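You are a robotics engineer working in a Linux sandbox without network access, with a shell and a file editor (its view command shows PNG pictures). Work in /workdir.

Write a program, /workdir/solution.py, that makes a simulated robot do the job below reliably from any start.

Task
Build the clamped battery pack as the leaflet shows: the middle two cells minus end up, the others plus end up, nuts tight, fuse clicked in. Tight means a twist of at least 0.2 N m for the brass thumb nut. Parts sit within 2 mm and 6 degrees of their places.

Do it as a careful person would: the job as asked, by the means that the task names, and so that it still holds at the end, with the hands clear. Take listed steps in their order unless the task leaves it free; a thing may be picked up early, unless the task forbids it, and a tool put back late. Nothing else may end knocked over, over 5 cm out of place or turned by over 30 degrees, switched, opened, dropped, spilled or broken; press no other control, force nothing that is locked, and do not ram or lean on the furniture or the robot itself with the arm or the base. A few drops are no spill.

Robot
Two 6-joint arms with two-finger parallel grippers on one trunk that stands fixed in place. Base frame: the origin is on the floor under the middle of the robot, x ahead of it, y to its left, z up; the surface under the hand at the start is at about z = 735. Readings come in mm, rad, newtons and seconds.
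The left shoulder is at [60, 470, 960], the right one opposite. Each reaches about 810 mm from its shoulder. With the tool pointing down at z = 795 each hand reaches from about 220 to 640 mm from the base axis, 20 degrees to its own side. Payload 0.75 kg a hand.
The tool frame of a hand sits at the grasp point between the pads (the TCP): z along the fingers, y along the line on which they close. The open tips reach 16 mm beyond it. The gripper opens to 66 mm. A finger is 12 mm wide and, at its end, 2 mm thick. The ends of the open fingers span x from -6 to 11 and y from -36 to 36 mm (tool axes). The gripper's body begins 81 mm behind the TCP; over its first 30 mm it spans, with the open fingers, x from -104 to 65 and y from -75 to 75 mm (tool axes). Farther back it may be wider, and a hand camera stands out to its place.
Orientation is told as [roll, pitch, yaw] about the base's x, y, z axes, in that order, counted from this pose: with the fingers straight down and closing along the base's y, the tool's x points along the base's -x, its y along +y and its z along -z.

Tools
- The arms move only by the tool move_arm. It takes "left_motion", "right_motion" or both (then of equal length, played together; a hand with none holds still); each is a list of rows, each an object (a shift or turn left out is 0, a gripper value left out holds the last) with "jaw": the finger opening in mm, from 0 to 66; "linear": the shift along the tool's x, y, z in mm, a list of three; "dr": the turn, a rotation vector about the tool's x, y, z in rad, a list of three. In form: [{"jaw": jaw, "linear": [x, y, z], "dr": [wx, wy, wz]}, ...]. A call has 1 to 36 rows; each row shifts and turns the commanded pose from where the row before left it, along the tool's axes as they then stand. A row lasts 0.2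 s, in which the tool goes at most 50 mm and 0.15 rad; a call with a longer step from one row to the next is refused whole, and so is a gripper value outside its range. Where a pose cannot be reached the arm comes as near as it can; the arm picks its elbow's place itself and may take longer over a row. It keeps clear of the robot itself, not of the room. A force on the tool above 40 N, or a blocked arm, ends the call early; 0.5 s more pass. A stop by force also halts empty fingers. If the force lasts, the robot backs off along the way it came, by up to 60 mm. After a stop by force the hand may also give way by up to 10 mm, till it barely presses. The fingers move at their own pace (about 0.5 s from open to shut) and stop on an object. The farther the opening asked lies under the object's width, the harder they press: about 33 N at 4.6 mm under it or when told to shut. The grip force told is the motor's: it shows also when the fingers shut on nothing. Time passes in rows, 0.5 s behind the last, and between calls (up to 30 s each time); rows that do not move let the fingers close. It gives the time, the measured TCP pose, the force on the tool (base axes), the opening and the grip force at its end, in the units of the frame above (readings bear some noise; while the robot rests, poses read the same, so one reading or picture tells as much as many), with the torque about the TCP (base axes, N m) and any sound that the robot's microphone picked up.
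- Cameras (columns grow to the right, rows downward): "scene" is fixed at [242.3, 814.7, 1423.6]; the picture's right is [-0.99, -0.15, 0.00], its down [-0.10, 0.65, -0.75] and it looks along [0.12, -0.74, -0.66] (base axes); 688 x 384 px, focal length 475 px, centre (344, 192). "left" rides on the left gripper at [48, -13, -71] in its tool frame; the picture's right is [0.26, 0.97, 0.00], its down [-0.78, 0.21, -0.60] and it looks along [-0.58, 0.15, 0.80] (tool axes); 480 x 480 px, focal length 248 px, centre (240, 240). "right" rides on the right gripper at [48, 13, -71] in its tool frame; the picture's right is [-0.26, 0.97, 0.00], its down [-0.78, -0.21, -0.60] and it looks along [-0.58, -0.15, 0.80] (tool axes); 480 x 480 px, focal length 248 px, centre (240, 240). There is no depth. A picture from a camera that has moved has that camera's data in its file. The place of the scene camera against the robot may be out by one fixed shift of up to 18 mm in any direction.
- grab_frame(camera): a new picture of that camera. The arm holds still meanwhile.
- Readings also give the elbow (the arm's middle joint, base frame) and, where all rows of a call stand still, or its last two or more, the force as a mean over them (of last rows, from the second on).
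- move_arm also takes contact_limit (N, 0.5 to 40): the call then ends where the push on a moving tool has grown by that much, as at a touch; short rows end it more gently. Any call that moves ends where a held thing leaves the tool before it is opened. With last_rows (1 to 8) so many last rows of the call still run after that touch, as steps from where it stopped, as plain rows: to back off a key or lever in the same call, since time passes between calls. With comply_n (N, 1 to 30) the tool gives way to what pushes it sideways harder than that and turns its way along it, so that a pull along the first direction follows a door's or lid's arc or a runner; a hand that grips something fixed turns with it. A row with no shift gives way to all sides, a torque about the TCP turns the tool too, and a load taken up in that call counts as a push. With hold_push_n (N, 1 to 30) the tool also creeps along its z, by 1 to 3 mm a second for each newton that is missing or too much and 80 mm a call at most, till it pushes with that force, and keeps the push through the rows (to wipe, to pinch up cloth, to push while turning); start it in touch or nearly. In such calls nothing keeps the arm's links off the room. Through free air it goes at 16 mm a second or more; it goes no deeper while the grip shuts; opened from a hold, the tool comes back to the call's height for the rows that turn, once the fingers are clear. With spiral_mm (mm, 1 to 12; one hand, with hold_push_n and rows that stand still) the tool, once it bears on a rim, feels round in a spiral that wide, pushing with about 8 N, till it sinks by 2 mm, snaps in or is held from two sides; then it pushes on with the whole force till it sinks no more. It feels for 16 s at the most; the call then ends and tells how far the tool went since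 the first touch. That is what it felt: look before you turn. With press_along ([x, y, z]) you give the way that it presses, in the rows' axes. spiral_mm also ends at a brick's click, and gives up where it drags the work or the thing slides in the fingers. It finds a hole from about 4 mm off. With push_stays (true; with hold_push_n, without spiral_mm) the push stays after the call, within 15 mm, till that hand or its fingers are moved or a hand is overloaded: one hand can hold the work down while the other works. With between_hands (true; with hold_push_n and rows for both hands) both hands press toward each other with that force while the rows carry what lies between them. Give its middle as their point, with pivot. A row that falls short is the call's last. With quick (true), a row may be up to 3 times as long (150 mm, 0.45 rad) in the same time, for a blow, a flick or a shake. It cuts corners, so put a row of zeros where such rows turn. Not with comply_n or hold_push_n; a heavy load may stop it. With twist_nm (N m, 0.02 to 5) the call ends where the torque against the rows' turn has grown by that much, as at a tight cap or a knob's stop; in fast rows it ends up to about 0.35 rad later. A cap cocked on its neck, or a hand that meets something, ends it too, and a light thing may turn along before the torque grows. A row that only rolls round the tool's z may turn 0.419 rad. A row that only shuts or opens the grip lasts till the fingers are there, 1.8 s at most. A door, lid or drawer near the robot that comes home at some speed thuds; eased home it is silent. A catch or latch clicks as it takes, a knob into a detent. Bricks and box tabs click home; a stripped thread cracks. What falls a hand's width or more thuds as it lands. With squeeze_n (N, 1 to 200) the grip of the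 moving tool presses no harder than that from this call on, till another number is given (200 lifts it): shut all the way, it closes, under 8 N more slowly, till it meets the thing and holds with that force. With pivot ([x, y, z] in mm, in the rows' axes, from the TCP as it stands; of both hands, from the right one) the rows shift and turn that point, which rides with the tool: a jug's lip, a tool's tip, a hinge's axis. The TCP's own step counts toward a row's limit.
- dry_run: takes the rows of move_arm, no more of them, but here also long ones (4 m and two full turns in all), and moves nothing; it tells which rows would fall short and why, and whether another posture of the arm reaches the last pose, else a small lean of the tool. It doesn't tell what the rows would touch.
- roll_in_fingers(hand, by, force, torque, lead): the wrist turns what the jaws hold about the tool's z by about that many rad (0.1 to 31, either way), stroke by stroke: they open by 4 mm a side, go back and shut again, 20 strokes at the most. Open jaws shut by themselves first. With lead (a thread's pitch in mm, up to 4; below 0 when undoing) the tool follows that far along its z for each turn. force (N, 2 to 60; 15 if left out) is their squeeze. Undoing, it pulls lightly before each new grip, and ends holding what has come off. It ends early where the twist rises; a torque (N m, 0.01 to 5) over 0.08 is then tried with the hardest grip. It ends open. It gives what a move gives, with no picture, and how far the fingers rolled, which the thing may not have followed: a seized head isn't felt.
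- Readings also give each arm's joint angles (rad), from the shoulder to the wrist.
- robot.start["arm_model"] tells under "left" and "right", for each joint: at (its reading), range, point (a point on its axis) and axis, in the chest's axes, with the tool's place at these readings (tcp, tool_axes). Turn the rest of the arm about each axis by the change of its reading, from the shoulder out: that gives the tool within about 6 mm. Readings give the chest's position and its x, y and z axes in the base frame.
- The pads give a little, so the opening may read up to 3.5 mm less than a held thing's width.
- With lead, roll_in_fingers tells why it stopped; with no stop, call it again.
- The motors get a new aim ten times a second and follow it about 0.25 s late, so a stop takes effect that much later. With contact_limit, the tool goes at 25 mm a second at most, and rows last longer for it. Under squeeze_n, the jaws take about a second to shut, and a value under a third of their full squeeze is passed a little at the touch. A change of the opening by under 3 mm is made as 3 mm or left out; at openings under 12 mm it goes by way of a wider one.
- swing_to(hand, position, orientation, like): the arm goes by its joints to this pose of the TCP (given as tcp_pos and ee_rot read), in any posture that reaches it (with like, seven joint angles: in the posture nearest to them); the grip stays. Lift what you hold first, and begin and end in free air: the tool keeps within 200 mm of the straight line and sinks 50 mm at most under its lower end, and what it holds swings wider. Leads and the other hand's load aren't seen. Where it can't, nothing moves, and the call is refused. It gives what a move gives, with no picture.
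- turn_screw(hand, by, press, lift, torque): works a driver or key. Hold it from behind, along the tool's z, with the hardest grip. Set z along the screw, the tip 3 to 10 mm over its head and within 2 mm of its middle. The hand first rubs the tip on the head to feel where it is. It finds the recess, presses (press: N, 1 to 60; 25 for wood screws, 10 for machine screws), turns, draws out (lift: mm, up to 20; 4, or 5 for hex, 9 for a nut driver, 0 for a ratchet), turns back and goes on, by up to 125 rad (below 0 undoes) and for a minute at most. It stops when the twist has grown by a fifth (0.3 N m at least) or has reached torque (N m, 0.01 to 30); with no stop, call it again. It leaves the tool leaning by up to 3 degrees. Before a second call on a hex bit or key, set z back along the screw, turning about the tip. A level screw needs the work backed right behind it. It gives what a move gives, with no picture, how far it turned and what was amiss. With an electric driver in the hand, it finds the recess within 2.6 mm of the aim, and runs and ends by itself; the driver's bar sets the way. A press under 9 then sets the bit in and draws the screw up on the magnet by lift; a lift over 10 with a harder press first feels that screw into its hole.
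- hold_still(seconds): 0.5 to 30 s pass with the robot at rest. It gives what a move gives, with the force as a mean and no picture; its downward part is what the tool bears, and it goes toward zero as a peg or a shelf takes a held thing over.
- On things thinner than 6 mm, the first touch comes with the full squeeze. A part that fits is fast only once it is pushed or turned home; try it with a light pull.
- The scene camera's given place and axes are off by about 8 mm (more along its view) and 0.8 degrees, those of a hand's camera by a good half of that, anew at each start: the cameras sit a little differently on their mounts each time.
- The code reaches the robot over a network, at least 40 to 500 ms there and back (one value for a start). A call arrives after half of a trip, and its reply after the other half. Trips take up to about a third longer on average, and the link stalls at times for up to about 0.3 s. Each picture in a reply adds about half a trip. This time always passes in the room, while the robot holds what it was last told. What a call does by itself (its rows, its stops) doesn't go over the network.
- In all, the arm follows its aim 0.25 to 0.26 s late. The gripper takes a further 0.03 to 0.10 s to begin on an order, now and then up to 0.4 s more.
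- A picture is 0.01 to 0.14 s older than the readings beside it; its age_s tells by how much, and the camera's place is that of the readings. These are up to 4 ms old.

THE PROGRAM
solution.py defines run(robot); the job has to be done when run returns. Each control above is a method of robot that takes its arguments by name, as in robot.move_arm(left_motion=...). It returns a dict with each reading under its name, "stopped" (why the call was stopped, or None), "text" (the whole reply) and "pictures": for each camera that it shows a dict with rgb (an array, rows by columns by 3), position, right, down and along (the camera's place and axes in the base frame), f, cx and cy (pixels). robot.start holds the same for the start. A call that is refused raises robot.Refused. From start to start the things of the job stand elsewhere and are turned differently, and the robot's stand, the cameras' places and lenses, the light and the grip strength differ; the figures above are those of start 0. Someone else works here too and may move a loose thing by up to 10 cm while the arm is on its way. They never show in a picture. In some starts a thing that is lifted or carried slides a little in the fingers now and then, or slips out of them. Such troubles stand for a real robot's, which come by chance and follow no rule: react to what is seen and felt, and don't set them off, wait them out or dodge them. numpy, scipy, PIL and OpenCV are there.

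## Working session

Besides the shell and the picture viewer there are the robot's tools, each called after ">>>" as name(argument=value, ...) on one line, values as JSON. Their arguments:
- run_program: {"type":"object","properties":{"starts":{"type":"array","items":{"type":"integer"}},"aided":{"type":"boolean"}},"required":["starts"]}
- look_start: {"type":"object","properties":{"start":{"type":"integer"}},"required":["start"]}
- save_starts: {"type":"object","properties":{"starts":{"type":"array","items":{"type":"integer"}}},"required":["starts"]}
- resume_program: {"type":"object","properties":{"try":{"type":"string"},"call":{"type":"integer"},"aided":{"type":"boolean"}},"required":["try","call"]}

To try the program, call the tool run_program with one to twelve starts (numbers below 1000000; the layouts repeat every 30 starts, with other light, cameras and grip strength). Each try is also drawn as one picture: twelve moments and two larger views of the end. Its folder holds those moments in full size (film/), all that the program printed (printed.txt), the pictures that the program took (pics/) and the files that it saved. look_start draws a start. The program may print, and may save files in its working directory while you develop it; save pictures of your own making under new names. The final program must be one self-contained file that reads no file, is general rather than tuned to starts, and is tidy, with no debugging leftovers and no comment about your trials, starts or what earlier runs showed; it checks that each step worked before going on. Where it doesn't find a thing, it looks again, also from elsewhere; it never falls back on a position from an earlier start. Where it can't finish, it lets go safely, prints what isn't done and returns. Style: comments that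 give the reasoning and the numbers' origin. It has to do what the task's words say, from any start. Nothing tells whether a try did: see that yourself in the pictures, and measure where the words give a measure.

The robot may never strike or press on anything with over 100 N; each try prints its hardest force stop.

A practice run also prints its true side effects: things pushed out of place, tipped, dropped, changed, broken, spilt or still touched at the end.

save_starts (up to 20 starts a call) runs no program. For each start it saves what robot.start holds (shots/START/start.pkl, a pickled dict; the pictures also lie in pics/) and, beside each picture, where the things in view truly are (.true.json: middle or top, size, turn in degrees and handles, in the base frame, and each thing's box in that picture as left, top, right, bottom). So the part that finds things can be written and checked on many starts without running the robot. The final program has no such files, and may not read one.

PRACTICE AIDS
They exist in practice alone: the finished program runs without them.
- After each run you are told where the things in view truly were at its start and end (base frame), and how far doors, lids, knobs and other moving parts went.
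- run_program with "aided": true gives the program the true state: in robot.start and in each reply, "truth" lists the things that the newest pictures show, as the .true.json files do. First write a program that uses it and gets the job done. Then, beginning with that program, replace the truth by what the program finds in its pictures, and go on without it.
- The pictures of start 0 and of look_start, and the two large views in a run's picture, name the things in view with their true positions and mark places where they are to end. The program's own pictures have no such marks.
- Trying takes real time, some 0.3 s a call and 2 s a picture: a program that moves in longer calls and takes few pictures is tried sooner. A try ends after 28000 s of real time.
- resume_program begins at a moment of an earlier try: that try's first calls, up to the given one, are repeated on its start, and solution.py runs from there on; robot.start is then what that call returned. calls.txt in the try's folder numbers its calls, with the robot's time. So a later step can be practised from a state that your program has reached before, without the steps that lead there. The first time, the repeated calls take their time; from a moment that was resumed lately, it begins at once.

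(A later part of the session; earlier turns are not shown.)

```bash
cd /workdir; cat src/d_vision.py
```

```text
# ---------------------------------------------------------------------------
# Vision.  A part is found by its colour and outline, then its edges are
# fitted to the picture to a fraction of a pixel.
# ---------------------------------------------------------------------------
SIGHT_RANGE = 470.0       # farther off, a pixel covers 2 mm and the small parts blur
GLARE = 215               # of 255, in all three colours
MAP_PITCH = 2.0
MAP = np.stack(np.meshgrid(*(np.arange(*span, MAP_PITCH) for span in BENCH), indexing='ij'), -1)


class Fit:
    """A shape's pose in a camera's frame, and what the picture alone says about it."""

    def __init__(self, view, place, slope, misfit, share, shown):
        self.arm, self.joints, self.place = view.arm, view.joints, place
        self.share = share       # of the edges that should show, so many were found
        self.shown = shown       # of all edges that face the camera, so many are not hidden
        self.merit = share - np.abs(misfit).mean() / 2
        basis, self.root = np.linalg.qr(slope)
        self.offset = basis.T @ misfit

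    def misfit(self, place):
        """Six numbers, in standard deviations, for how badly another pose would match the picture."""
        return self.root @ unstep(inv(self.place) @ place) - self.offset

    @property
    def pose(self):
        return self.arm.camera_at(self.joints, self.arm.errors) @ self.place


def good(fit, share=0.8, shown=0.4):
    return fit is not None and fit.share > share and fit.shown > shown


def best_of(fits):
    return max((fit for fit in fits if fit), key=lambda fit: fit.merit, default=None)


class View:
    """One picture of a hand camera."""

    def __init__(self, picture, arm, hiding=(1, -1)):
        self.picture, self.rgb, self.focal = picture, picture['rgb'], picture['f']
        self.centre = np.array([picture['cx'], picture['cy']]) - 0.5
        self.arm, self.joints, self.jaw = arm, arm.joints, arm.jaw
        self.smooth = cv2.GaussianBlur(self.rgb.astype('f4'), (0, 0), 0.6)
        self.covered, self.colours, self.images = np.zeros(self.rgb.shape[:2], 'u1'), {}, {}
        for corners in finger_hulls(self.jaw) if arm.mount is not None else ():
            if np.sign(corners[:, 1].mean()) in hiding:
                self.cover(carry(inv(arm.mount), corners), 3)

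    @property
    def camera(self):
        return self.arm.camera_at(self.joints, self.arm.errors)

    def cover(self, points, margin):
        """Leave out what a convex thing with these corners (camera frame) covers."""
        cv2.fillConvexPoly(self.covered, self.hull(points), 1)
        cv2.polylines(self.covered, [self.hull(points)], True, 1, 2 * margin)

    def hull(self, points):
        return cv2.convexHull(np.clip(self.pixels(points), -3000, 3000).round().astype('i4'))

    def pixels(self, points):
        return points[..., :2] / np.maximum(points[..., 2:], 1) * self.focal + self.centre

    def shows(self, pixels):
        inside = ((pixels > 3) & (pixels < np.array(self.covered.shape[::-1]) - 4)).all(-1)
        column, row = np.moveaxis(np.where(inside[..., None], pixels + 0.5, 0).astype(int), -1, 0)
        return inside & (self.covered[row, column] == 0)

    def faces(self, point):
        seen = carry(inv(self.camera), point)
        return norm(seen) < SIGHT_RANGE and np.abs(seen[:2]).max() < seen[2] * 1.1

    def outline(self, shape, place, blockers=()):
        """The edge samples that should show: points, pixels, normals in the picture, and weights."""
        eye = inv(place)[:3, 3]
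        points, tangents, weights = shape.samples(eye)
        seen = carry(place, points)
        pixels = self.pixels(seen)
        keep = self.shows(pixels) & (seen[:, 2] > 10) & ~shape.hides(points, eye)
        for other, at in blockers:
            keep &= ~other.hides(carry(inv(at), seen), inv(at)[:3, 3], 0.3)
        along = unit(self.pixels(carry(place, points + 0.1 * tangents)) - pixels)
        return points[keep], pixels[keep], along[keep, ::-1] * (1, -1), weights[keep]

    def edge_images(self, shape):
        """The channels in which to look for a shape's edges, and the grain of those.

        The grain is the edge's direction at each pixel, as cosine and sine of twice its angle; it fades where there is none.
        """
        copper = shape in PLATES
        if copper not in self.images:
            # Brightness and two colour differences.  Copper has dark sides and reflections, so there the hue counts most.
            image = cv2.transform(self.smooth, np.array([[.33, .34, .33], [1, -1, 0], [.4, .4, -.8]], 'f4'))
            if copper:
                image = np.dstack([image[..., :2] / 2, 200 * image[..., 1] / (self.smooth[..., :2].sum(2) + 20)])
            blurred = cv2.GaussianBlur(image, (0, 0), 1.0)
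            across, down = cv2.Sobel(blurred, -1, 1, 0) / 8, cv2.Sobel(blurred, -1, 0, 1) / 8
            xx, yy, xy = (across ** 2).sum(2), (down ** 2).sum(2), (across * down).sum(2)
            self.images = {copper: (image, np.dstack([xx - yy, 2 * xy]) * ((1 - self.covered) / (xx + yy + 6))[..., None])}
        return self.images[copper]

    def seek_edges(self, shape, pixels, normals, reach):
        """Offset and contrast of the most likely edge within `reach` pixels along each normal."""
        offsets = np.arange(-2 * reach - 3, 2 * reach + 4) * 0.5
        profile = 0
        for aside in (-1, 0, 1):
            at = (pixels + normals[:, ::-1] * (aside, -aside))[:, None] + normals[:, None] * offsets[:, None]
            profile = profile + cv2.remap(self.edge_images(shape)[0], at.astype('f4'), None, cv2.INTER_CUBIC,
                                          borderMode=cv2.BORDER_REPLICATE) / 3
        rise, offsets = norm(profile[:, 2:] - profile[:, :-2], axis=2), offsets[2:-2]
        peak = (rise[:, 1:-1] >= rise[:, :-2]) & (rise[:, 1:-1] > rise[:, 2:])
        score = peak * np.sqrt(rise[:, 1:-1]) * np.exp(-0.7 * (offsets / reach) ** 2)
        rows, best = np.arange(len(pixels)), score.argmax(1)
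        before, top, after = (rise[rows, best + k] for k in range(3))
        found = score[rows, best] > 0
        return found * (offsets[best] + 0.25 * (before - after) / np.minimum(before - 2 * top + after, -1e-6)), found * top

    def fit(self, shape, guess, prior, blockers=(), reaches=(4, 3, 2, 2)):
        """Move a shape from a guess (camera frame) till its edges lie on the picture's.  None if too little shows."""
        place = guess
        for reach in reaches:
            points, pixels, normals, weights = self.outline(shape, place, blockers)
            if len(points) < 10:
                return None
            offsets, contrast = self.seek_edges(shape, pixels, normals, reach)
            goals = (pixels * normals).sum(1) + offsets
            for turn in range(4):
                seen = carry(place, points)
                misfit = goals - (self.pixels(seen) * normals).sum(1)
                slope = np.c_[normals, -(normals * seen[:, :2]).sum(1) / seen[:, 2]] * self.focal / seen[:, 2:]
                slope = slope @ place[:3, :3]
                # Faint edges and outliers count less.  Neighbours err alike, hence all of 0.8 px a sample.
                trust = np.sqrt(weights / (1 + 25 / (contrast ** 2 + 1e-9)) / (1 + (4 * misfit / reach) ** 2)) / 0.8
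                slope = np.c_[slope, np.cross(points, slope)] * trust[:, None]
                if turn < 3:
                    place = place @ step(np.linalg.solve(slope.T @ slope + prior, slope.T @ (misfit * trust)
                                                         - prior @ unstep(inv(guess) @ place)))
        found = (np.abs(misfit) < 1) & (contrast > 4)
        # Sunlight on bare metal blooms over the edges round it, so an edge that is missing there says little.
        glare = self.sample(self.smooth, place[None], points)[0].min(1) > GLARE
        share = weights @ found / (weights @ (1 - 0.8 * (glare & ~found)))
        return Fit(self, place, slope, misfit * trust, share, weights.sum() / shape.samples(inv(place)[:3, 3])[2].sum())

    def match(self, shape, places, blockers=()):
        """For many nearby poses (camera frame): how well the picture's edges run along the shape's."""
        points, _, normals, weights = self.outline(shape, places[len(places) // 2], blockers)
        if len(points) < 10:
            return np.zeros(len(places))
        wanted = np.c_[normals[:, 0] ** 2 - normals[:, 1] ** 2, 2 * normals.prod(1)] * (weights / weights.sum())[:, None]
        grain, wanted = self.edge_images(shape)[1], wanted.ravel().astype('f4')
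        return np.concatenate([self.sample(grain, part, points).reshape(len(part), -1) @ wanted
                               for part in np.array_split(places, len(places) // 300 + 1)])

    def sample(self, image, places, points):
        """An image's values where a shape's points fall, for each of its poses."""
        x, y, z = np.swapaxes(places[:, :3], 0, 1).astype('f4') @ np.c_[points, np.ones(len(points))].T.astype('f4')
        scale, (across, down) = float(self.focal) / np.maximum(z, 1), self.centre.tolist()
        return cv2.remap(image, x * scale + across, y * scale + down, cv2.INTER_LINEAR)

    def sight(self, shape, guess, span, sink=1.0, lean=0.005, blockers=()):
        """Fit a thing that rests within `span` mm of a pose (base frame).

        Its height and tilt are taken as known to `sink` mm and `lean` rad.
        """
        camera, middle = inv(self.camera), carry(guess, shape.middle)
        still = shape.ends == 0 and abs(guess[2, 2]) > 0.9
        across = np.linspace(-span, span, 13)
        turns = [0] if still else np.linspace(-1, 1, 7) * min(0.2, span / norm(shape.middle - shape.skin, axis=1).max())
        tries = grid(across, across, sink * np.array([-1.5, 0, 1.5] if sink > 3 else [0]), turns)
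        places = camera @ pose(tries[:, :3] + middle, about(2, tries[:, 3])) @ pose(-middle) @ guess
        scores, fits = self.match(shape, places, [(other, camera @ at) for other, at in blockers]), []
        # From close by the steps span several pixels, and the best of them may put an edge on its neighbour.
        for _ in range(4 if norm(carry(camera, middle)) < 200 else 1):
            best = scores.argmax()
            fits.append(self.refine(shape, self.camera @ places[best], spread((span, span, sink), (lean, lean, 0.1)),
                                    blockers, (6, 4, 3, 2, 2) if sink > 3 else (3, 2, 2)))
            if good(fits[-1], 0.93, 0):
                break
            scores[norm(tries[:, :2] - tries[best, :2], axis=1) < span / 5] = -1
        return best_of(fits)

    def refine(self, shape, guess, prior, blockers, reaches=(3, 2, 2)):
        """Fit a thing from a close guess.  The guess, its prior and the blockers are in the base frame."""
        camera, axes = inv(self.camera), np.kron(np.eye(2), guess[:3, :3])
        return self.fit(shape, camera @ guess, axes.T @ prior @ axes, [(other, camera @ at) for other, at in blockers], reaches)

    def sight_held(self, shape, grip, doubt, blockers=()):
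        """Fit the thing in the fingers.

        Between flat pads it can only shift along x and z and turn about y; `doubt` gives by about how much.
        """
        # A finger hides some of it only where the thing or the camera stands out past that finger.
        across = np.append(carry(grip, shape.skin)[:, 1], self.arm.mount[1, 3])
        view = View(self.picture, self.arm, [side for side in (1, -1) if (side * across).max() > self.jaw / 2 + 2])
        camera, pitches = inv(self.camera), (0.8, 0.8, 0.02)
        tries = grid(*(np.arange(-n, n + 1) * pitch for n, pitch in zip(3 * (np.array(doubt) // pitches), pitches)))
        places = camera @ self.arm.hand_at(self.joints) @ pose(np.insert(tries[:, :2], 1, 0, 1), about(1, tries[:, 2])) @ grip
        blockers = [(other, camera @ at) for other, at in blockers]
        # Where the picture leaves it open, the thing has most likely not moved.
        place = places[(view.match(shape, places, blockers) - 0.015 * norm(tries / doubt, axis=1)).argmax()]
        slope = jacobian(lambda six: unstep(grip @ step(six) @ inv(grip)), np.zeros(6))[1]
        skew = 0.06 if shape is FUSE else 0.008       # the fuse's ends are too narrow for the pads to square it
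        return view.fit(shape, place, slope.T @ spread((doubt[0], 0.3, doubt[1] / 2), (skew, doubt[2] / 2, skew)) @ slope,
                        blockers, (3, 2, 2))

    @property
    def tint(self):
        """Log of red over green, of blue over green, and of brightness, each against the bench's wood."""
        red, green, blue = np.moveaxis(np.log(self.smooth + 4) - self.arm.wood.astype('f4'), -1, 0)
        return red - green, blue - green, (red + green + blue) / 3

    def colour(self, name):
        """1 where a pixel has this colour, -1 where not.  Limits lie between the parts' measured tints."""
        if not self.colours:
            red, blue, bright = self.tint
            glare = self.smooth[..., 0] > 246        # on copper and brass, red saturates first
            self.colours = {'wood': (np.abs(red) < 0.075) & (np.abs(blue) < 0.11) & (bright > -0.8),
                            'grey': (blue > 0.13) & (blue < 0.42) & (red < -0.03),
                            'white': (blue > 0.06) & (blue < 0.42) & (red < 0.03) & (bright > -0.35),
                            'purple': blue > 0.48,
                            'orange': (red > 0.13) & (blue < 0) | glare & (blue < 0.12),
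                            'yellow': (blue < -0.2) & (red < 0.22) | glare & (red < 0),
                            'warm': (blue < 0.06) & (bright > -0.8) | (red > 0.13) & (blue < 0) | glare & (blue < 0.12)}
        return (2 * self.colours[name].astype('f4') - 1) * (1 - self.covered)

    def overhead(self, image, z):
        """An image of this picture laid on the MAP, as if all in it lay so high over the bench."""
        (left, front), size = MAP[0, 0], MAP.shape[1::-1]
        plane = inv(self.camera)[:3] @ [[0, MAP_PITCH, left], [MAP_PITCH, 0, front], [0, 0, TABLE + z], [0, 0, 1]]
        lens = np.c_[np.eye(3, 2) * self.focal, [*self.centre, 1]]
        eye, along = self.camera[:3, 3], self.camera[:3, 2]
        x, y, z = MAP[:, :1, 0] - eye[0], MAP[:1, :, 1] - eye[1], TABLE - eye[2]
        near = (x ** 2 + z ** 2 < SIGHT_RANGE ** 2 - y ** 2) & (x * along[0] + z * along[2] > 30 - y * along[1])
        return cv2.warpPerspective(image, lens @ plane, size, flags=cv2.INTER_LINEAR | cv2.WARP_INVERSE_MAP) * near

    def bare(self):
        """Where on the MAP this picture shows bare bench: the colour of wood, and no edges near."""
        shade = cv2.GaussianBlur(self.tint[2], (0, 0), 1.0)
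        rough = np.hypot(cv2.Sobel(shade, -1, 1, 0), cv2.Sobel(shade, -1, 0, 1)) / 8 > 0.035
        plain = (self.colour('wood') > 0) & ~rough
        return self.overhead(cv2.erode(plain.astype('f4'), np.ones((5, 5))), 0) > 0.9

    def clear_of(self, things):
        """1 where the picture shows none of these things, else 0."""
        clear = np.ones(self.covered.shape, 'u1')
        for thing in things:
            for corners in thing.shape.hulls:
                seen = carry(inv(self.camera) @ thing.pose, corners)
                if seen[:, 2].min() > 10:
                    cv2.fillConvexPoly(clear, self.hull(seen), 0)
        return clear

    def candidates(self, stance, known):
        """Poses on the bench where a stance's pattern of colour shows, the best first."""
        clear = self.clear_of(known)
        layers = [(self.overhead(self.colour(name) * clear, z), points, weight)
                  for name, z, points, weight in stance.pattern]
        scores, yaws = np.zeros((2, *MAP.shape[:2]))
        for yaw in [0] if stance.round else np.arange(0, math.pi, (5 if stance.shape in SLABS else 10) * DEG):
            score = 0
            for layer, points, weight in layers:
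                cells = np.round(points @ rot(Z * yaw)[:2, :2].T / MAP_PITCH).astype(int)
                half = np.abs(cells).max()
                padded, (rows, columns) = np.pad(layer, half), layer.shape
                score = score + sum(padded[i:i + rows, j:j + columns] for i, j in cells + half) * (weight / len(cells))
            yaws[score > scores] = yaw
            scores = np.maximum(score, scores)
        found = []
        while len(found) < 8 and scores.max() > 0.4:
            best = np.unravel_index(scores.argmax(), scores.shape)
            found.append(flat(*MAP[best], TABLE, yaws[best]))
            scores[norm(MAP - MAP[best], axis=2) < (40 if stance.shape in SLABS else 14)] = 0
        return found

    def polarity(self, at, blockers):
        """Above 0 where a cell at this pose has its black band at the minus end, below 0 where at the other."""
        place = inv(self.camera) @ at
        eye = inv(place)[:3, 3]
        facing = math.atan2(eye[1], eye[0]) + np.linspace(-0.8, 0.8, 9)
        votes = 0
        for z, way in ((4.5, -1), (60.5, 1)):
            points = np.c_[9 * np.cos(facing), 9 * np.sin(facing), np.full(9, z)]
            seen = carry(place, points)
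            keep = self.shows(self.pixels(seen))
            for other, where in blockers:
                keep &= ~other.hides(carry(inv(where) @ at, points), inv(where)[:3] @ self.camera[:, 3], 1)
            wide = min(4, 6 * self.focal * norm(eye[:2]) / norm(seen[4]) ** 2)       # the band, in pixels
            votes += way * wide * keep @ self.sample(self.colour('purple'), place[None], points)[0] / 9
        return votes

    def copper(self, plate, at):
        """1 if a plate's face shows at this pose, -1 if not.

        An empty pocket has the same outline, but grey plastic or the cells' caps in it.  Copper may glare as pale as wood.
        """
        points = np.vstack([circle(4) + (x, y) for x in ((-12, 12) if plate is WIDE else (0,)) for y in (-12, 12)])
        return self.sample(self.colour('warm'), (inv(self.camera) @ at)[None], np.insert(points, 2, 4, axis=1)).mean()

    def likeness(self, stance, at):
        """How well the picture shows a stance's pattern at this pose: 1 is perfect."""
        place = (inv(self.camera) @ at)[None]
        return sum(weight * self.sample(self.colour(name), place, np.insert(points, 2, z, axis=1)).mean()
                   for name, z, points, weight in stance.pattern)


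def find_mount(views, sign):
    """The camera's pose in the hand frame, from the fingers at several openings."""
    along, right = unit(np.array([-0.578, 0.152 * sign, 0.802])), np.array([0.256 * sign, 0.967, 0])   # from the task
    right = unit(right - along * (along @ right))
    told = inv(pose((48, -13 * sign, -71), np.c_[right, np.cross(along, right), along])) @ TCP_TO_HAND
    hand = told
    for span in (17, 2):
        places = hand @ pose(grid(*[np.linspace(-span, span, 21)] * 3))
        hand = places[sum(view.match(finger_edges(view.jaw), places) for view in views).argmax()]
    fits = [view.fit(finger_edges(view.jaw), hand, spread(5, 0.05)) for view in views]
    if min(fit.share if fit else 0 for fit in fits) < 0.5:
        raise Trouble('the fingers do not show clearly')
    # The mount's turn is told to about a third of a degree, its place only to several mm.
    misfit = lambda six: np.concatenate([unstep(inv(told) @ hand @ step(six)) / np.repeat([6, 0.006], 3)]
                                        + [fit.misfit(hand @ step(six)) for fit in fits])
    off, slope = jacobian(misfit, np.zeros(6))
    return inv(hand @ step(-np.linalg.lstsq(slope, off, rcond=None)[0]))


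def find_wood(views):
    """The bench's colour in one camera: most of what it sees of the middle of the bench is bare wood."""
    samples = []
    for view in views:
        seen = carry(inv(view.camera), grid(np.arange(280, 620, 10), np.arange(0, 350, 10), [TABLE]))
        column, row = view.pixels(seen)[view.shows(view.pixels(seen)) & (seen[:, 2] > 10)].round().astype(int).T
        samples.append(view.smooth[row, column])
    return np.median(np.log(np.vstack(samples) + 4), 0)


def calibrate(arms, stays):
    """Fit the arms' errors to all sightings.

    A stay is a thing with the fits made while it stood untouched.  It stands
    level at a known height, so only its place and turn on the bench are free.
    """
    fits = [fit for stay in stays for fit in stay.fits]
    owner = np.array([k for k, stay in enumerate(stays) for _ in stay.fits])
    camera = np.array([arms.index(fit.arm) for fit in fits])
    joints, roots, offsets, undo = (np.array(list(map(get, fits))) for get in (
        lambda f: f.joints, lambda f: f.root, lambda f: f.offset, lambda f: inv(f.place)))

    def misfits(error, move):
        cameras = np.zeros((len(fits), 4, 4))
        for k, arm in enumerate(arms):
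            cameras[camera == k] = arm.camera_at(joints[camera == k], arm.errors + error)
        poses = np.array([stay.pose for stay in stays])
        poses = pose(poses[:, :3, 3] + (*move[:2], 0), rot(Z * move[2]) @ poses[:, :3, :3])
        return (roots @ unstep(undo @ inv(cameras) @ poses[owner])[..., None])[..., 0] - offsets

    count = len(ERROR_SPREAD)
    for _ in range(5):
        off, slope = jacobian(lambda v: misfits(v[:count], v[count:]).ravel(), np.zeros(count + 3))
        off, slope = off.reshape(-1, 6), slope.reshape(len(fits), 6, -1)
        badness = (off ** 2).sum(1)
        trust = 1 / np.sqrt(1 + badness / max(12, 2 * np.median(badness)))      # a wrong match must not count
        full = np.zeros((len(fits), 6, 2 * count + 3 * len(stays)))
        for row, part, k, j in zip(full, slope, camera, owner):
            row[:, k * count:(k + 1) * count], row[:, 2 * count + 3 * j:][:, :3] = part[:, :count], part[:, count:]
        full = (full * trust[:, None, None]).reshape(6 * len(fits), -1)
        hold = np.r_[ERROR_SPREAD, ERROR_SPREAD, np.tile([50, 50, 0.1], len(stays))] ** -2.0
        known = np.r_[arms[0].errors, arms[1].errors, np.zeros(3 * len(stays))]
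        change = -np.linalg.solve(full.T @ full + np.diag(hold), full.T @ (off * trust[:, None]).ravel() + hold * known)
        for k, arm in enumerate(arms):
            arm.errors = arm.errors + change[k * count:(k + 1) * count]
        for stay, (x, y, yaw) in zip(stays, change[2 * count:].reshape(-1, 3)):
            stay.pose = pose(stay.pose[:3, 3] + (x, y, 0), rot(Z * yaw) @ stay.pose[:3, :3])
    return badness
```

```bash
cd /workdir; cat src/e_world.py; cat m66.py; cat rp.py
```

```text
# ---------------------------------------------------------------------------
# What is on the bench.
# ---------------------------------------------------------------------------
class Thing:
    def __init__(self, shape, at, askew=False):
        self.shape, self.pose = shape, at
        self.fits = []           # the sightings since it was last touched
        self.grip = None         # its pose in the hand frame, while it is held
        self.seat = None         # its pose in the pack, once it is built in
        self.askew = askew       # it has fallen onto something else, so its height and tilt are only roughly known
        self.handled = False     # once it has been held, pictures are no longer asked which way round it is
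        self.twists = [0, 0]     # of a nut, the two highest that were read in tightening it

    @property
    def middle(self):
        return carry(self.pose, self.shape.middle)

    @property
    def skin(self):
        return carry(self.pose, self.shape.skin)

    @property
    def underside(self):
        """How high over the bench its lowest point is."""
        return self.skin[:, 2].min() - TABLE

    def footprint(self):
        """The part of the MAP under it."""
        corners = (self.skin[:, 1::-1] - MAP[0, 0, ::-1]) / MAP_PITCH
        return cv2.fillConvexPoly(np.zeros(MAP.shape[:2], 'u1'), cv2.convexHull(corners.round().astype('i4')), 1) > 0


def distance_to(region):
    """For each cell of the MAP, how far off the nearest cell of a region is."""
    return cv2.distanceTransform((~region).astype('u1'), cv2.DIST_L2, 5) * MAP_PITCH


def levelled(at, like):
    """A measured pose, with the height and tilt of the pose that it is known to resemble."""
    return pose((*at[:2, 3], like[2, 3]), rot(Z * yaw_of(at @ inv(like))) @ like[:3, :3])


class World:
    """The parts that have been found, and the lie of the bench round them."""

    def __init__(self, arms):
        self.arms, self.things = arms, []
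        self.stays = []                              # things, each with its sightings at one place
        self.bare = np.zeros(MAP.shape[:2], bool)    # where there is nothing but the bench and loose parts
        self.relief = np.zeros((0, 3))               # points on top of whatever else there is
        self.last_seen = {}                          # for each shape, where one of them went missing

    def all(self, shape):
        return [thing for thing in self.things if thing.shape is shape]

    def others(self, but):
        """All things but this one.  The pack stands for all that is built into it."""
        return [thing for thing in self.things if thing is not but and (thing.seat is None or not but or but.shape is not PACK)]

    def with_only(self, things):
        """A world to plan in that has just these things."""
        world = copy.copy(self)
        world.things = list(things)
        return world

    def missing(self):
        return [shape for shape, count in COUNTS.items() if len(self.all(shape)) < count]

    def touch(self, thing):
        """The thing may be moved from now on, so later sightings do not go with the earlier ones."""
        if thing in self.stays:
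            stay = self.stays[self.stays.index(thing)] = Thing(thing.shape, thing.pose)
            stay.fits, thing.fits = thing.fits, []

    def calibrate(self):
        if any(stay.fits for stay in self.stays):
            calibrate(self.arms, [stay for stay in self.stays if stay.fits])

    def blockers(self, but, at):
        """What may hide a thing at this pose: the other things near it, and the block or stand that it is in."""
        near = [(thing.shape, thing.pose) for thing in self.others(but) if norm(thing.middle[:2] - at[:2, 3]) < 150]
        if but.shape is CELL and abs(carry(at, CELL.middle)[2] - TABLE - BLOCK_FLOOR - CELL.middle[2]) < 2:
            near.append((WELL, flat(*at[:2, 3], TABLE)))
        if but.shape is FUSE and at[2, 2] > 0.9 and abs(at[2, 3] - TABLE - FUSE_STAND) < 2:
            near.append((STAND, at))
        return near

    def sight(self, view, thing, span, sink=1.0, lean=0.005):
        if thing.askew:
            sink, lean = 4.0, 0.1
        return view.sight(thing.shape, thing.pose, span, sink, lean, self.blockers(thing, thing.pose))

    def find_bearings(self, views):
        """Calibrate roughly on the four big parts, which can be told even from a camera that is 6 degrees out."""
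        stays = []
        for stance in STANCES[:len(SLABS)]:
            fits = {view: best_of(view.sight(stance.shape, at @ rest, 10, sink=10, lean=0.05)
                                  for at in view.candidates(stance, [])[:3] for rest in stance.rests) for view in views}
            fits = {view: fit for view, fit in fits.items() if good(fit, 0.85, 0.6)}
            if fits:
                first = best_of(fits.values()).pose
                stays.append(Thing(stance.shape, flat(*first[:2, 3], TABLE, yaw_of(first))))
                for view, fit in fits.items():
                    if stance.shape.ends == 2 and fit.pose[:3, 0] @ first[:3, 0] < 0:
                        fit = view.fit(stance.shape, fit.place @ EITHER_WAY[1], spread(5, 0.05))
                    stays[-1].fits.append(fit)
        if stays:
            calibrate(self.arms, stays)
        return stays

    def discover(self, shape, views, usual=True, askew=False):
        """Add the things of this shape that the pictures show, the most convincing first."""
        trials = []
        for stance in STANCES:
            for view in views if stance.shape is shape and (askew or stance.usual == usual) else ():
                for at in view.candidates(stance, self.things):
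                    if askew and norm(at[:2, 3] - self.last_seen[shape][:2]) > 130:
                        continue
                    if min(norm((at[:3, 3] - shoulder(arm.sign))[:2]) for arm in self.arms) > 765:
                        continue       # no hand gets so far; the leaflet there has drawings of the parts
                    if any(stance is other and norm((at - spot)[:2, 3]) < 6 and (weight > 0.25 or abs(at[:3, 0] @ spot[:3, 0]) > 0.95)
                           for weight, other, spot, _ in trials):
                        continue       # this has been tried from another picture
                    fits = {self.sight(view, Thing(shape, pose(Z * 5 * askew) @ at @ rest, askew), 6): rest for rest in stance.rests}
                    fit = best_of(fits)
                    if good(fit, 0.72, 0.3):
                        thing = Thing(shape, fit.pose if askew else levelled(fit.pose, at @ fits[fit]), askew)
                        at = thing.pose @ inv(fits[fit])
                        self.orient(thing, views)
                        trials.append((self.weigh(thing, stance, at, views), stance, at, thing))
        before = len(self.things)
        for weight, _, _, thing in sorted(trials, key=lambda trial: -trial[0]):
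            if weight > 0.25 and shape in self.missing() and not self.overlaps(thing):
                self.things.append(thing)
                self.stays += [] if askew else [thing]
        if len(self.things) > before and shape in self.missing():       # the new ones explain what they hide
            self.discover(shape, views, usual, askew)

    def review(self, views):
        """Forget the loose things that these pictures should show and do not, and add those that are missing."""
        for thing in [thing for thing in self.things if thing.seat is None and thing.grip is None]:
            fits = [self.sight(view, thing, 5) for view in views if view.faces(thing.middle)]
            fits = [fit for fit in fits if good(fit, 0, 0.6)]
            if fits and not any(good(fit, 0.6) for fit in fits):
                self.forget(thing)
        for usual, askew in ((True, False), (False, False), (False, True)):
            for shape in self.missing():
                if not askew or shape in self.last_seen:
                    self.discover(shape, views, usual, askew)
        self.chart(views)

    def forget(self, thing):
        self.touch(thing)
        self.things = [other for other in self.things if other is not thing]
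        self.last_seen[thing.shape] = thing.middle

    def weigh(self, thing, stance, at, views):
        """The evidence for a thing.  A true part has its edges and colours in every picture that shows its place."""
        total, par = 0, 0.7 if thing.shape is CELL else 0.8       # a cell's cap may glare so that its rings do not show
        for view in views:
            fit = self.sight(view, thing, 3) if view.faces(thing.middle) else None
            if fit and fit.shown > 0.3:
                likeness = view.likeness(stance, fit.pose @ inv(thing.pose) @ at) / fit.shown ** 0.5
                evidence = fit.shown * (2 * (fit.share - par) + max(likeness - 0.45, -0.35))      # glare spoils colours
                if thing.shape is CELL and evidence < 0:       # within 20 degrees or so of its axis, that glare hides all of it
                    evidence *= min(1, norm(unit(inv(fit.place)[:3, 3] - Z * 65)[:2]) / 0.4) ** 2
                total += evidence
                if good(fit):
                    thing.fits.append(fit)
        return total

    def overlaps(self, thing):
        """Whether it would take up another thing's room.  One that lies askew may have its rim on another."""
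        inner = distance_to(~thing.footprint())
        inner = inner > (0.8 * inner.max() if thing.askew else 3)
        return any((inner & other.footprint()).any() for other in self.things if other.grip is None)

    def orient(self, thing, views):
        """Some parts look much the same when turned.  Tells whether the pictures speak for the turned pose, and takes it."""
        if thing.handled or thing.shape not in LOOKALIKE:
            return False
        turned, votes = thing.pose @ LOOKALIKE[thing.shape], 0
        blockers = self.blockers(thing, thing.pose)
        for view in views:
            fits = [view.sight(thing.shape, at, 3, blockers=blockers) for at in (thing.pose, turned) if view.faces(thing.middle)]
            if fits and all(good(fit, 0.5, 0.3) for fit in fits):
                votes += (view.polarity(fits[0].pose, blockers) if thing.shape is CELL
                          else fits[0].shown * (fits[0].merit - fits[1].merit))
        if votes < 0:
            thing.pose, thing.fits = turned, []
        return votes < 0

    def chart(self, views):
        """Map the bare bench.  All else is taken to rise from its edge as steeply as the leaflet, 4 in 1."""
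        self.bare |= np.any([view.bare() for view in views], 0)
        # The leaflet stands at the back, and the tallest of the other things are bottles of 88 mm.
        tallest = np.select([MAP[..., 0] < 250, MAP[..., 0] < 600], [0.0, 90.0], 300.0)
        for thing in self.things:
            near = distance_to(thing.footprint())
            if thing.underside < 2:
                self.bare |= near < 12               # its shadow, and the bench that it hides
            elif thing.seat is None and thing.grip is None:
                self.bare &= near > 8
                tallest[near < 30] = RACK / 2 if thing.shape in PLATES else BLOCK_TOP      # the rails are under the plates
        self.bare = cv2.morphologyEx(self.bare.astype('u1'), cv2.MORPH_CLOSE, np.ones((5, 5))) > 0       # specks are grain
        self.relief = np.dstack([MAP, np.minimum(4 * distance_to(self.bare) - 16, tallest)])[::4, ::4].reshape(-1, 3)
        self.relief = self.relief[self.relief[:, 2] > 0] + Z * TABLE

    def solids(self, but):
        """Points on all things but this one."""
        return np.vstack([thing.skin for thing in self.others(but)] + [np.zeros((0, 3))])

    def spots(self, thing, rest, margin):
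        """Poses in which a thing could be set down, resting so, with this much bare bench round it."""
        taken = np.any([~self.bare] + [other.footprint() for other in self.others(thing)], 0)
        free = distance_to(taken | (MAP[..., 0] < 245))
        any_way = thing.shape.ends == 0 and abs(rest[2, 2]) > 0.5
        x, y, yaw = grid(np.arange(265, 560, 12), np.arange(-220, 400, 12), [0] if any_way else np.arange(16) * math.pi / 8).T
        spots = pose(np.c_[x, y, 0 * x + TABLE], about(2, yaw)) @ rest
        for point in thing.shape.skin[::len(thing.shape.skin) // 150 + 1]:
            cells = ((spots[:, :2, :3] @ point + spots[:, :2, 3] - MAP[0, 0]) / MAP_PITCH).round().astype(int)
            spots = spots[free[cells[:, 0], cells[:, 1]] > margin]
        return spots
import sys,glob,os,cv2,io,time
from rec import recs
from sh import files
import numpy as np
np.set_printoptions(suppress=True,linewidth=200,precision=2)
def load(run,upto=62):
    G={}; exec(compile(open('solution.py').read(),'sol','exec'),G); RR=recs(run)[:upto+100]; by={r[0]:r for r in RR}; F=files(run)
    class Fk:
        Refused=KeyError; n=0; t=0; start=RR[0][3]
        def __getattr__(s,name):
            def call(**kw):
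                s.n+=1; n,nm,k,rep=by[s.n]; assert nm==name and n<=upto,(s.n,nm,name); rep=dict(rep)
                rep['pictures']={c:dict(p,rgb=cv2.imread(F[n])[...,::-1].copy()) for c,p in rep['pictures'].items()}
                return rep
            return call
    fk=Fk(); job=G['Job'](fk); V={}; l0=G['Job'].look
    def look(s,arm):
        v=V[fk.n]=l0(s,arm); return v
    G['Job'].look=lambda s,arm:(lambda v:V.__setitem__(fk.n,v) or v)(l0(s,arm))
    return G,job,V,RR
if __name__=='__main__':
  for run in sys.argv[1:]:
    G,job,V,RR=load(run); ws=[]; w0=G['World'].weigh
    def weigh(s,th,*a):
        w=w0(s,th,*a); ws.append((th.shape.name,th.middle.round().tolist(),round(w,2))); return w
    G['World'].weigh=weigh
    c0=G['calibrate']
    def cal(arms,stays):
        b=c0(arms,stays); print('cal',len(stays),len(b),np.percentile(b,[25,50,75,95]),[(s.shape.name[:5],len(s.fits),''.join(f.arm.side[0] for f in s.fits)) for s in stays[:4]]); [print('  ',a.errors*np.r_[[100]*6,[1]*5,[100]*3]) for a in arms]; return b
    G['calibrate']=cal
    try: job.survey()
    except Exception as e: print(repr(e))
    print(run,[s.name for s in job.world.missing()])
    for w in ws: print(w)
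    for t in job.world.things: print(t.shape.name,t.middle.round(1),len(t.fits))
"""replay(run,k0,k1): rerun the run's own solution.py on its recorded replies; gives namespace and views"""
import glob,pickle,os,cv2,numpy as np,io
from rec import recs
from mont import mont
np.set_printoptions(suppress=True,linewidth=200,precision=2)
def replay(run,k0,k1=None,src=None):
    d=f'/workdir/runs/{run}'; G={}; exec(compile(open(src or d+'/solution.py').read(),'sol','exec'),G); RR=recs(run)
    pics=[p for p in sorted(glob.glob(d+'/pics/*.png'),key=lambda p:int(os.path.basename(p).split('_')[0])) if not os.path.basename(p).startswith('000')]
    grabs=[r for r in RR if r[1]=='grab_frame']; pics=pics[-len(grabs):]; files={r[0]:p for r,p in zip(grabs,pics)}; by={r[0]:r for r in RR}
    class F:
        Refused=Exception; n=0; t=0; start=RR[0][3]
        def __getattr__(s,name):
            def call(**kw):
                s.n+=1; n,nm,k,rep=by[s.n]; assert nm==name,(s.n,nm,name); s.t=rep.get('t',s.t)
                for c,p in rep['pictures'].items(): p['rgb']=cv2.imread(files[n])[...,::-1].copy()
                return rep
            return call
    R=G['R']=F(); G['LOGF']=io.StringIO(); G['instrument'](); V={}
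    def keep(s,c,r,arm): V[R.n]=r; r.cam=arm.mount is not None and r.camera; r.held=arm.held and (arm.held.shape,arm.held.grip); r.file=files[R.n]
    G['wrapm'](G['Job'],'look',after=keep)
    if k0==-2: job=G['Job'](R)
    else: k,R.n,job=G['thaw'](f'{d}/ck{k0}.pkl',R)
    try:
        for k in range(k0,k1 if k1 is not None else k0+1): G['dostep'](job,k) if 'dostep' in G else job.survey() if k==-2 else job.place_base() if k==-1 else job.do(G['TASKS'][k])
    except Exception as e: print('ended',repr(e))
    return G,job,V
COL=[(0,255,0),(255,0,255),(0,200,255),(255,255,0),(255,0,0)]
def show(v,which=None,size=600,crop=None,dots=True):
    items=[x for x in getattr(v,'drawn',[]) if x[1] and (which is None or x[0].name in which)]
    UV=[v.outline(sh,f.place,bl)[1] for sh,f,bl in items]
    if crop is None and UV:
        uv=np.vstack(UV); lo,hi=uv.min(0)-10,uv.max(0)+10; side=(hi-lo).max(); lo=(lo+hi-side)/2
    elif crop in(None,0): lo,side=np.zeros(2),480
    else: lo,side=np.array(crop[:2]),crop[2]
    M=np.array([[-1,0,lo[0]+side],[0,-1,lo[1]+side]])*(size/side); im=cv2.warpAffine(v.rgb,M,(size,size),flags=cv2.INTER_CUBIC)
    for k,uv in enumerate(UV if dots else []):
        for p in uv@M[:,:2].T+M[:,2]: cv2.circle(im,tuple((p*16).astype(int)),14,COL[k%5],-1,cv2.LINE_AA,4)
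    return im
def sheet(V,ns,cols=3,size=520,out='v/a.png',**k): mont([show(V[n],size=size,**k) for n in ns],ns,out,cols,size)
def keep(run,V): pickle.dump({n:dict(rgb=v.rgb,f=v.focal,c=v.centre,joints=v.joints,jaw=v.jaw,err=v.arm.errors,mount=v.arm.mount,wood=v.arm.wood,side=v.arm.side,held=v.held and (v.held[0].name,v.held[1]),drawn=[(s.name,f and f.place,[(o.name,p) for o,p in b]) for s,f,b in getattr(v,'drawn',[])]) for n,v in V.items()},open(f'/workdir/v/V_{run}.pkl','wb'))
```

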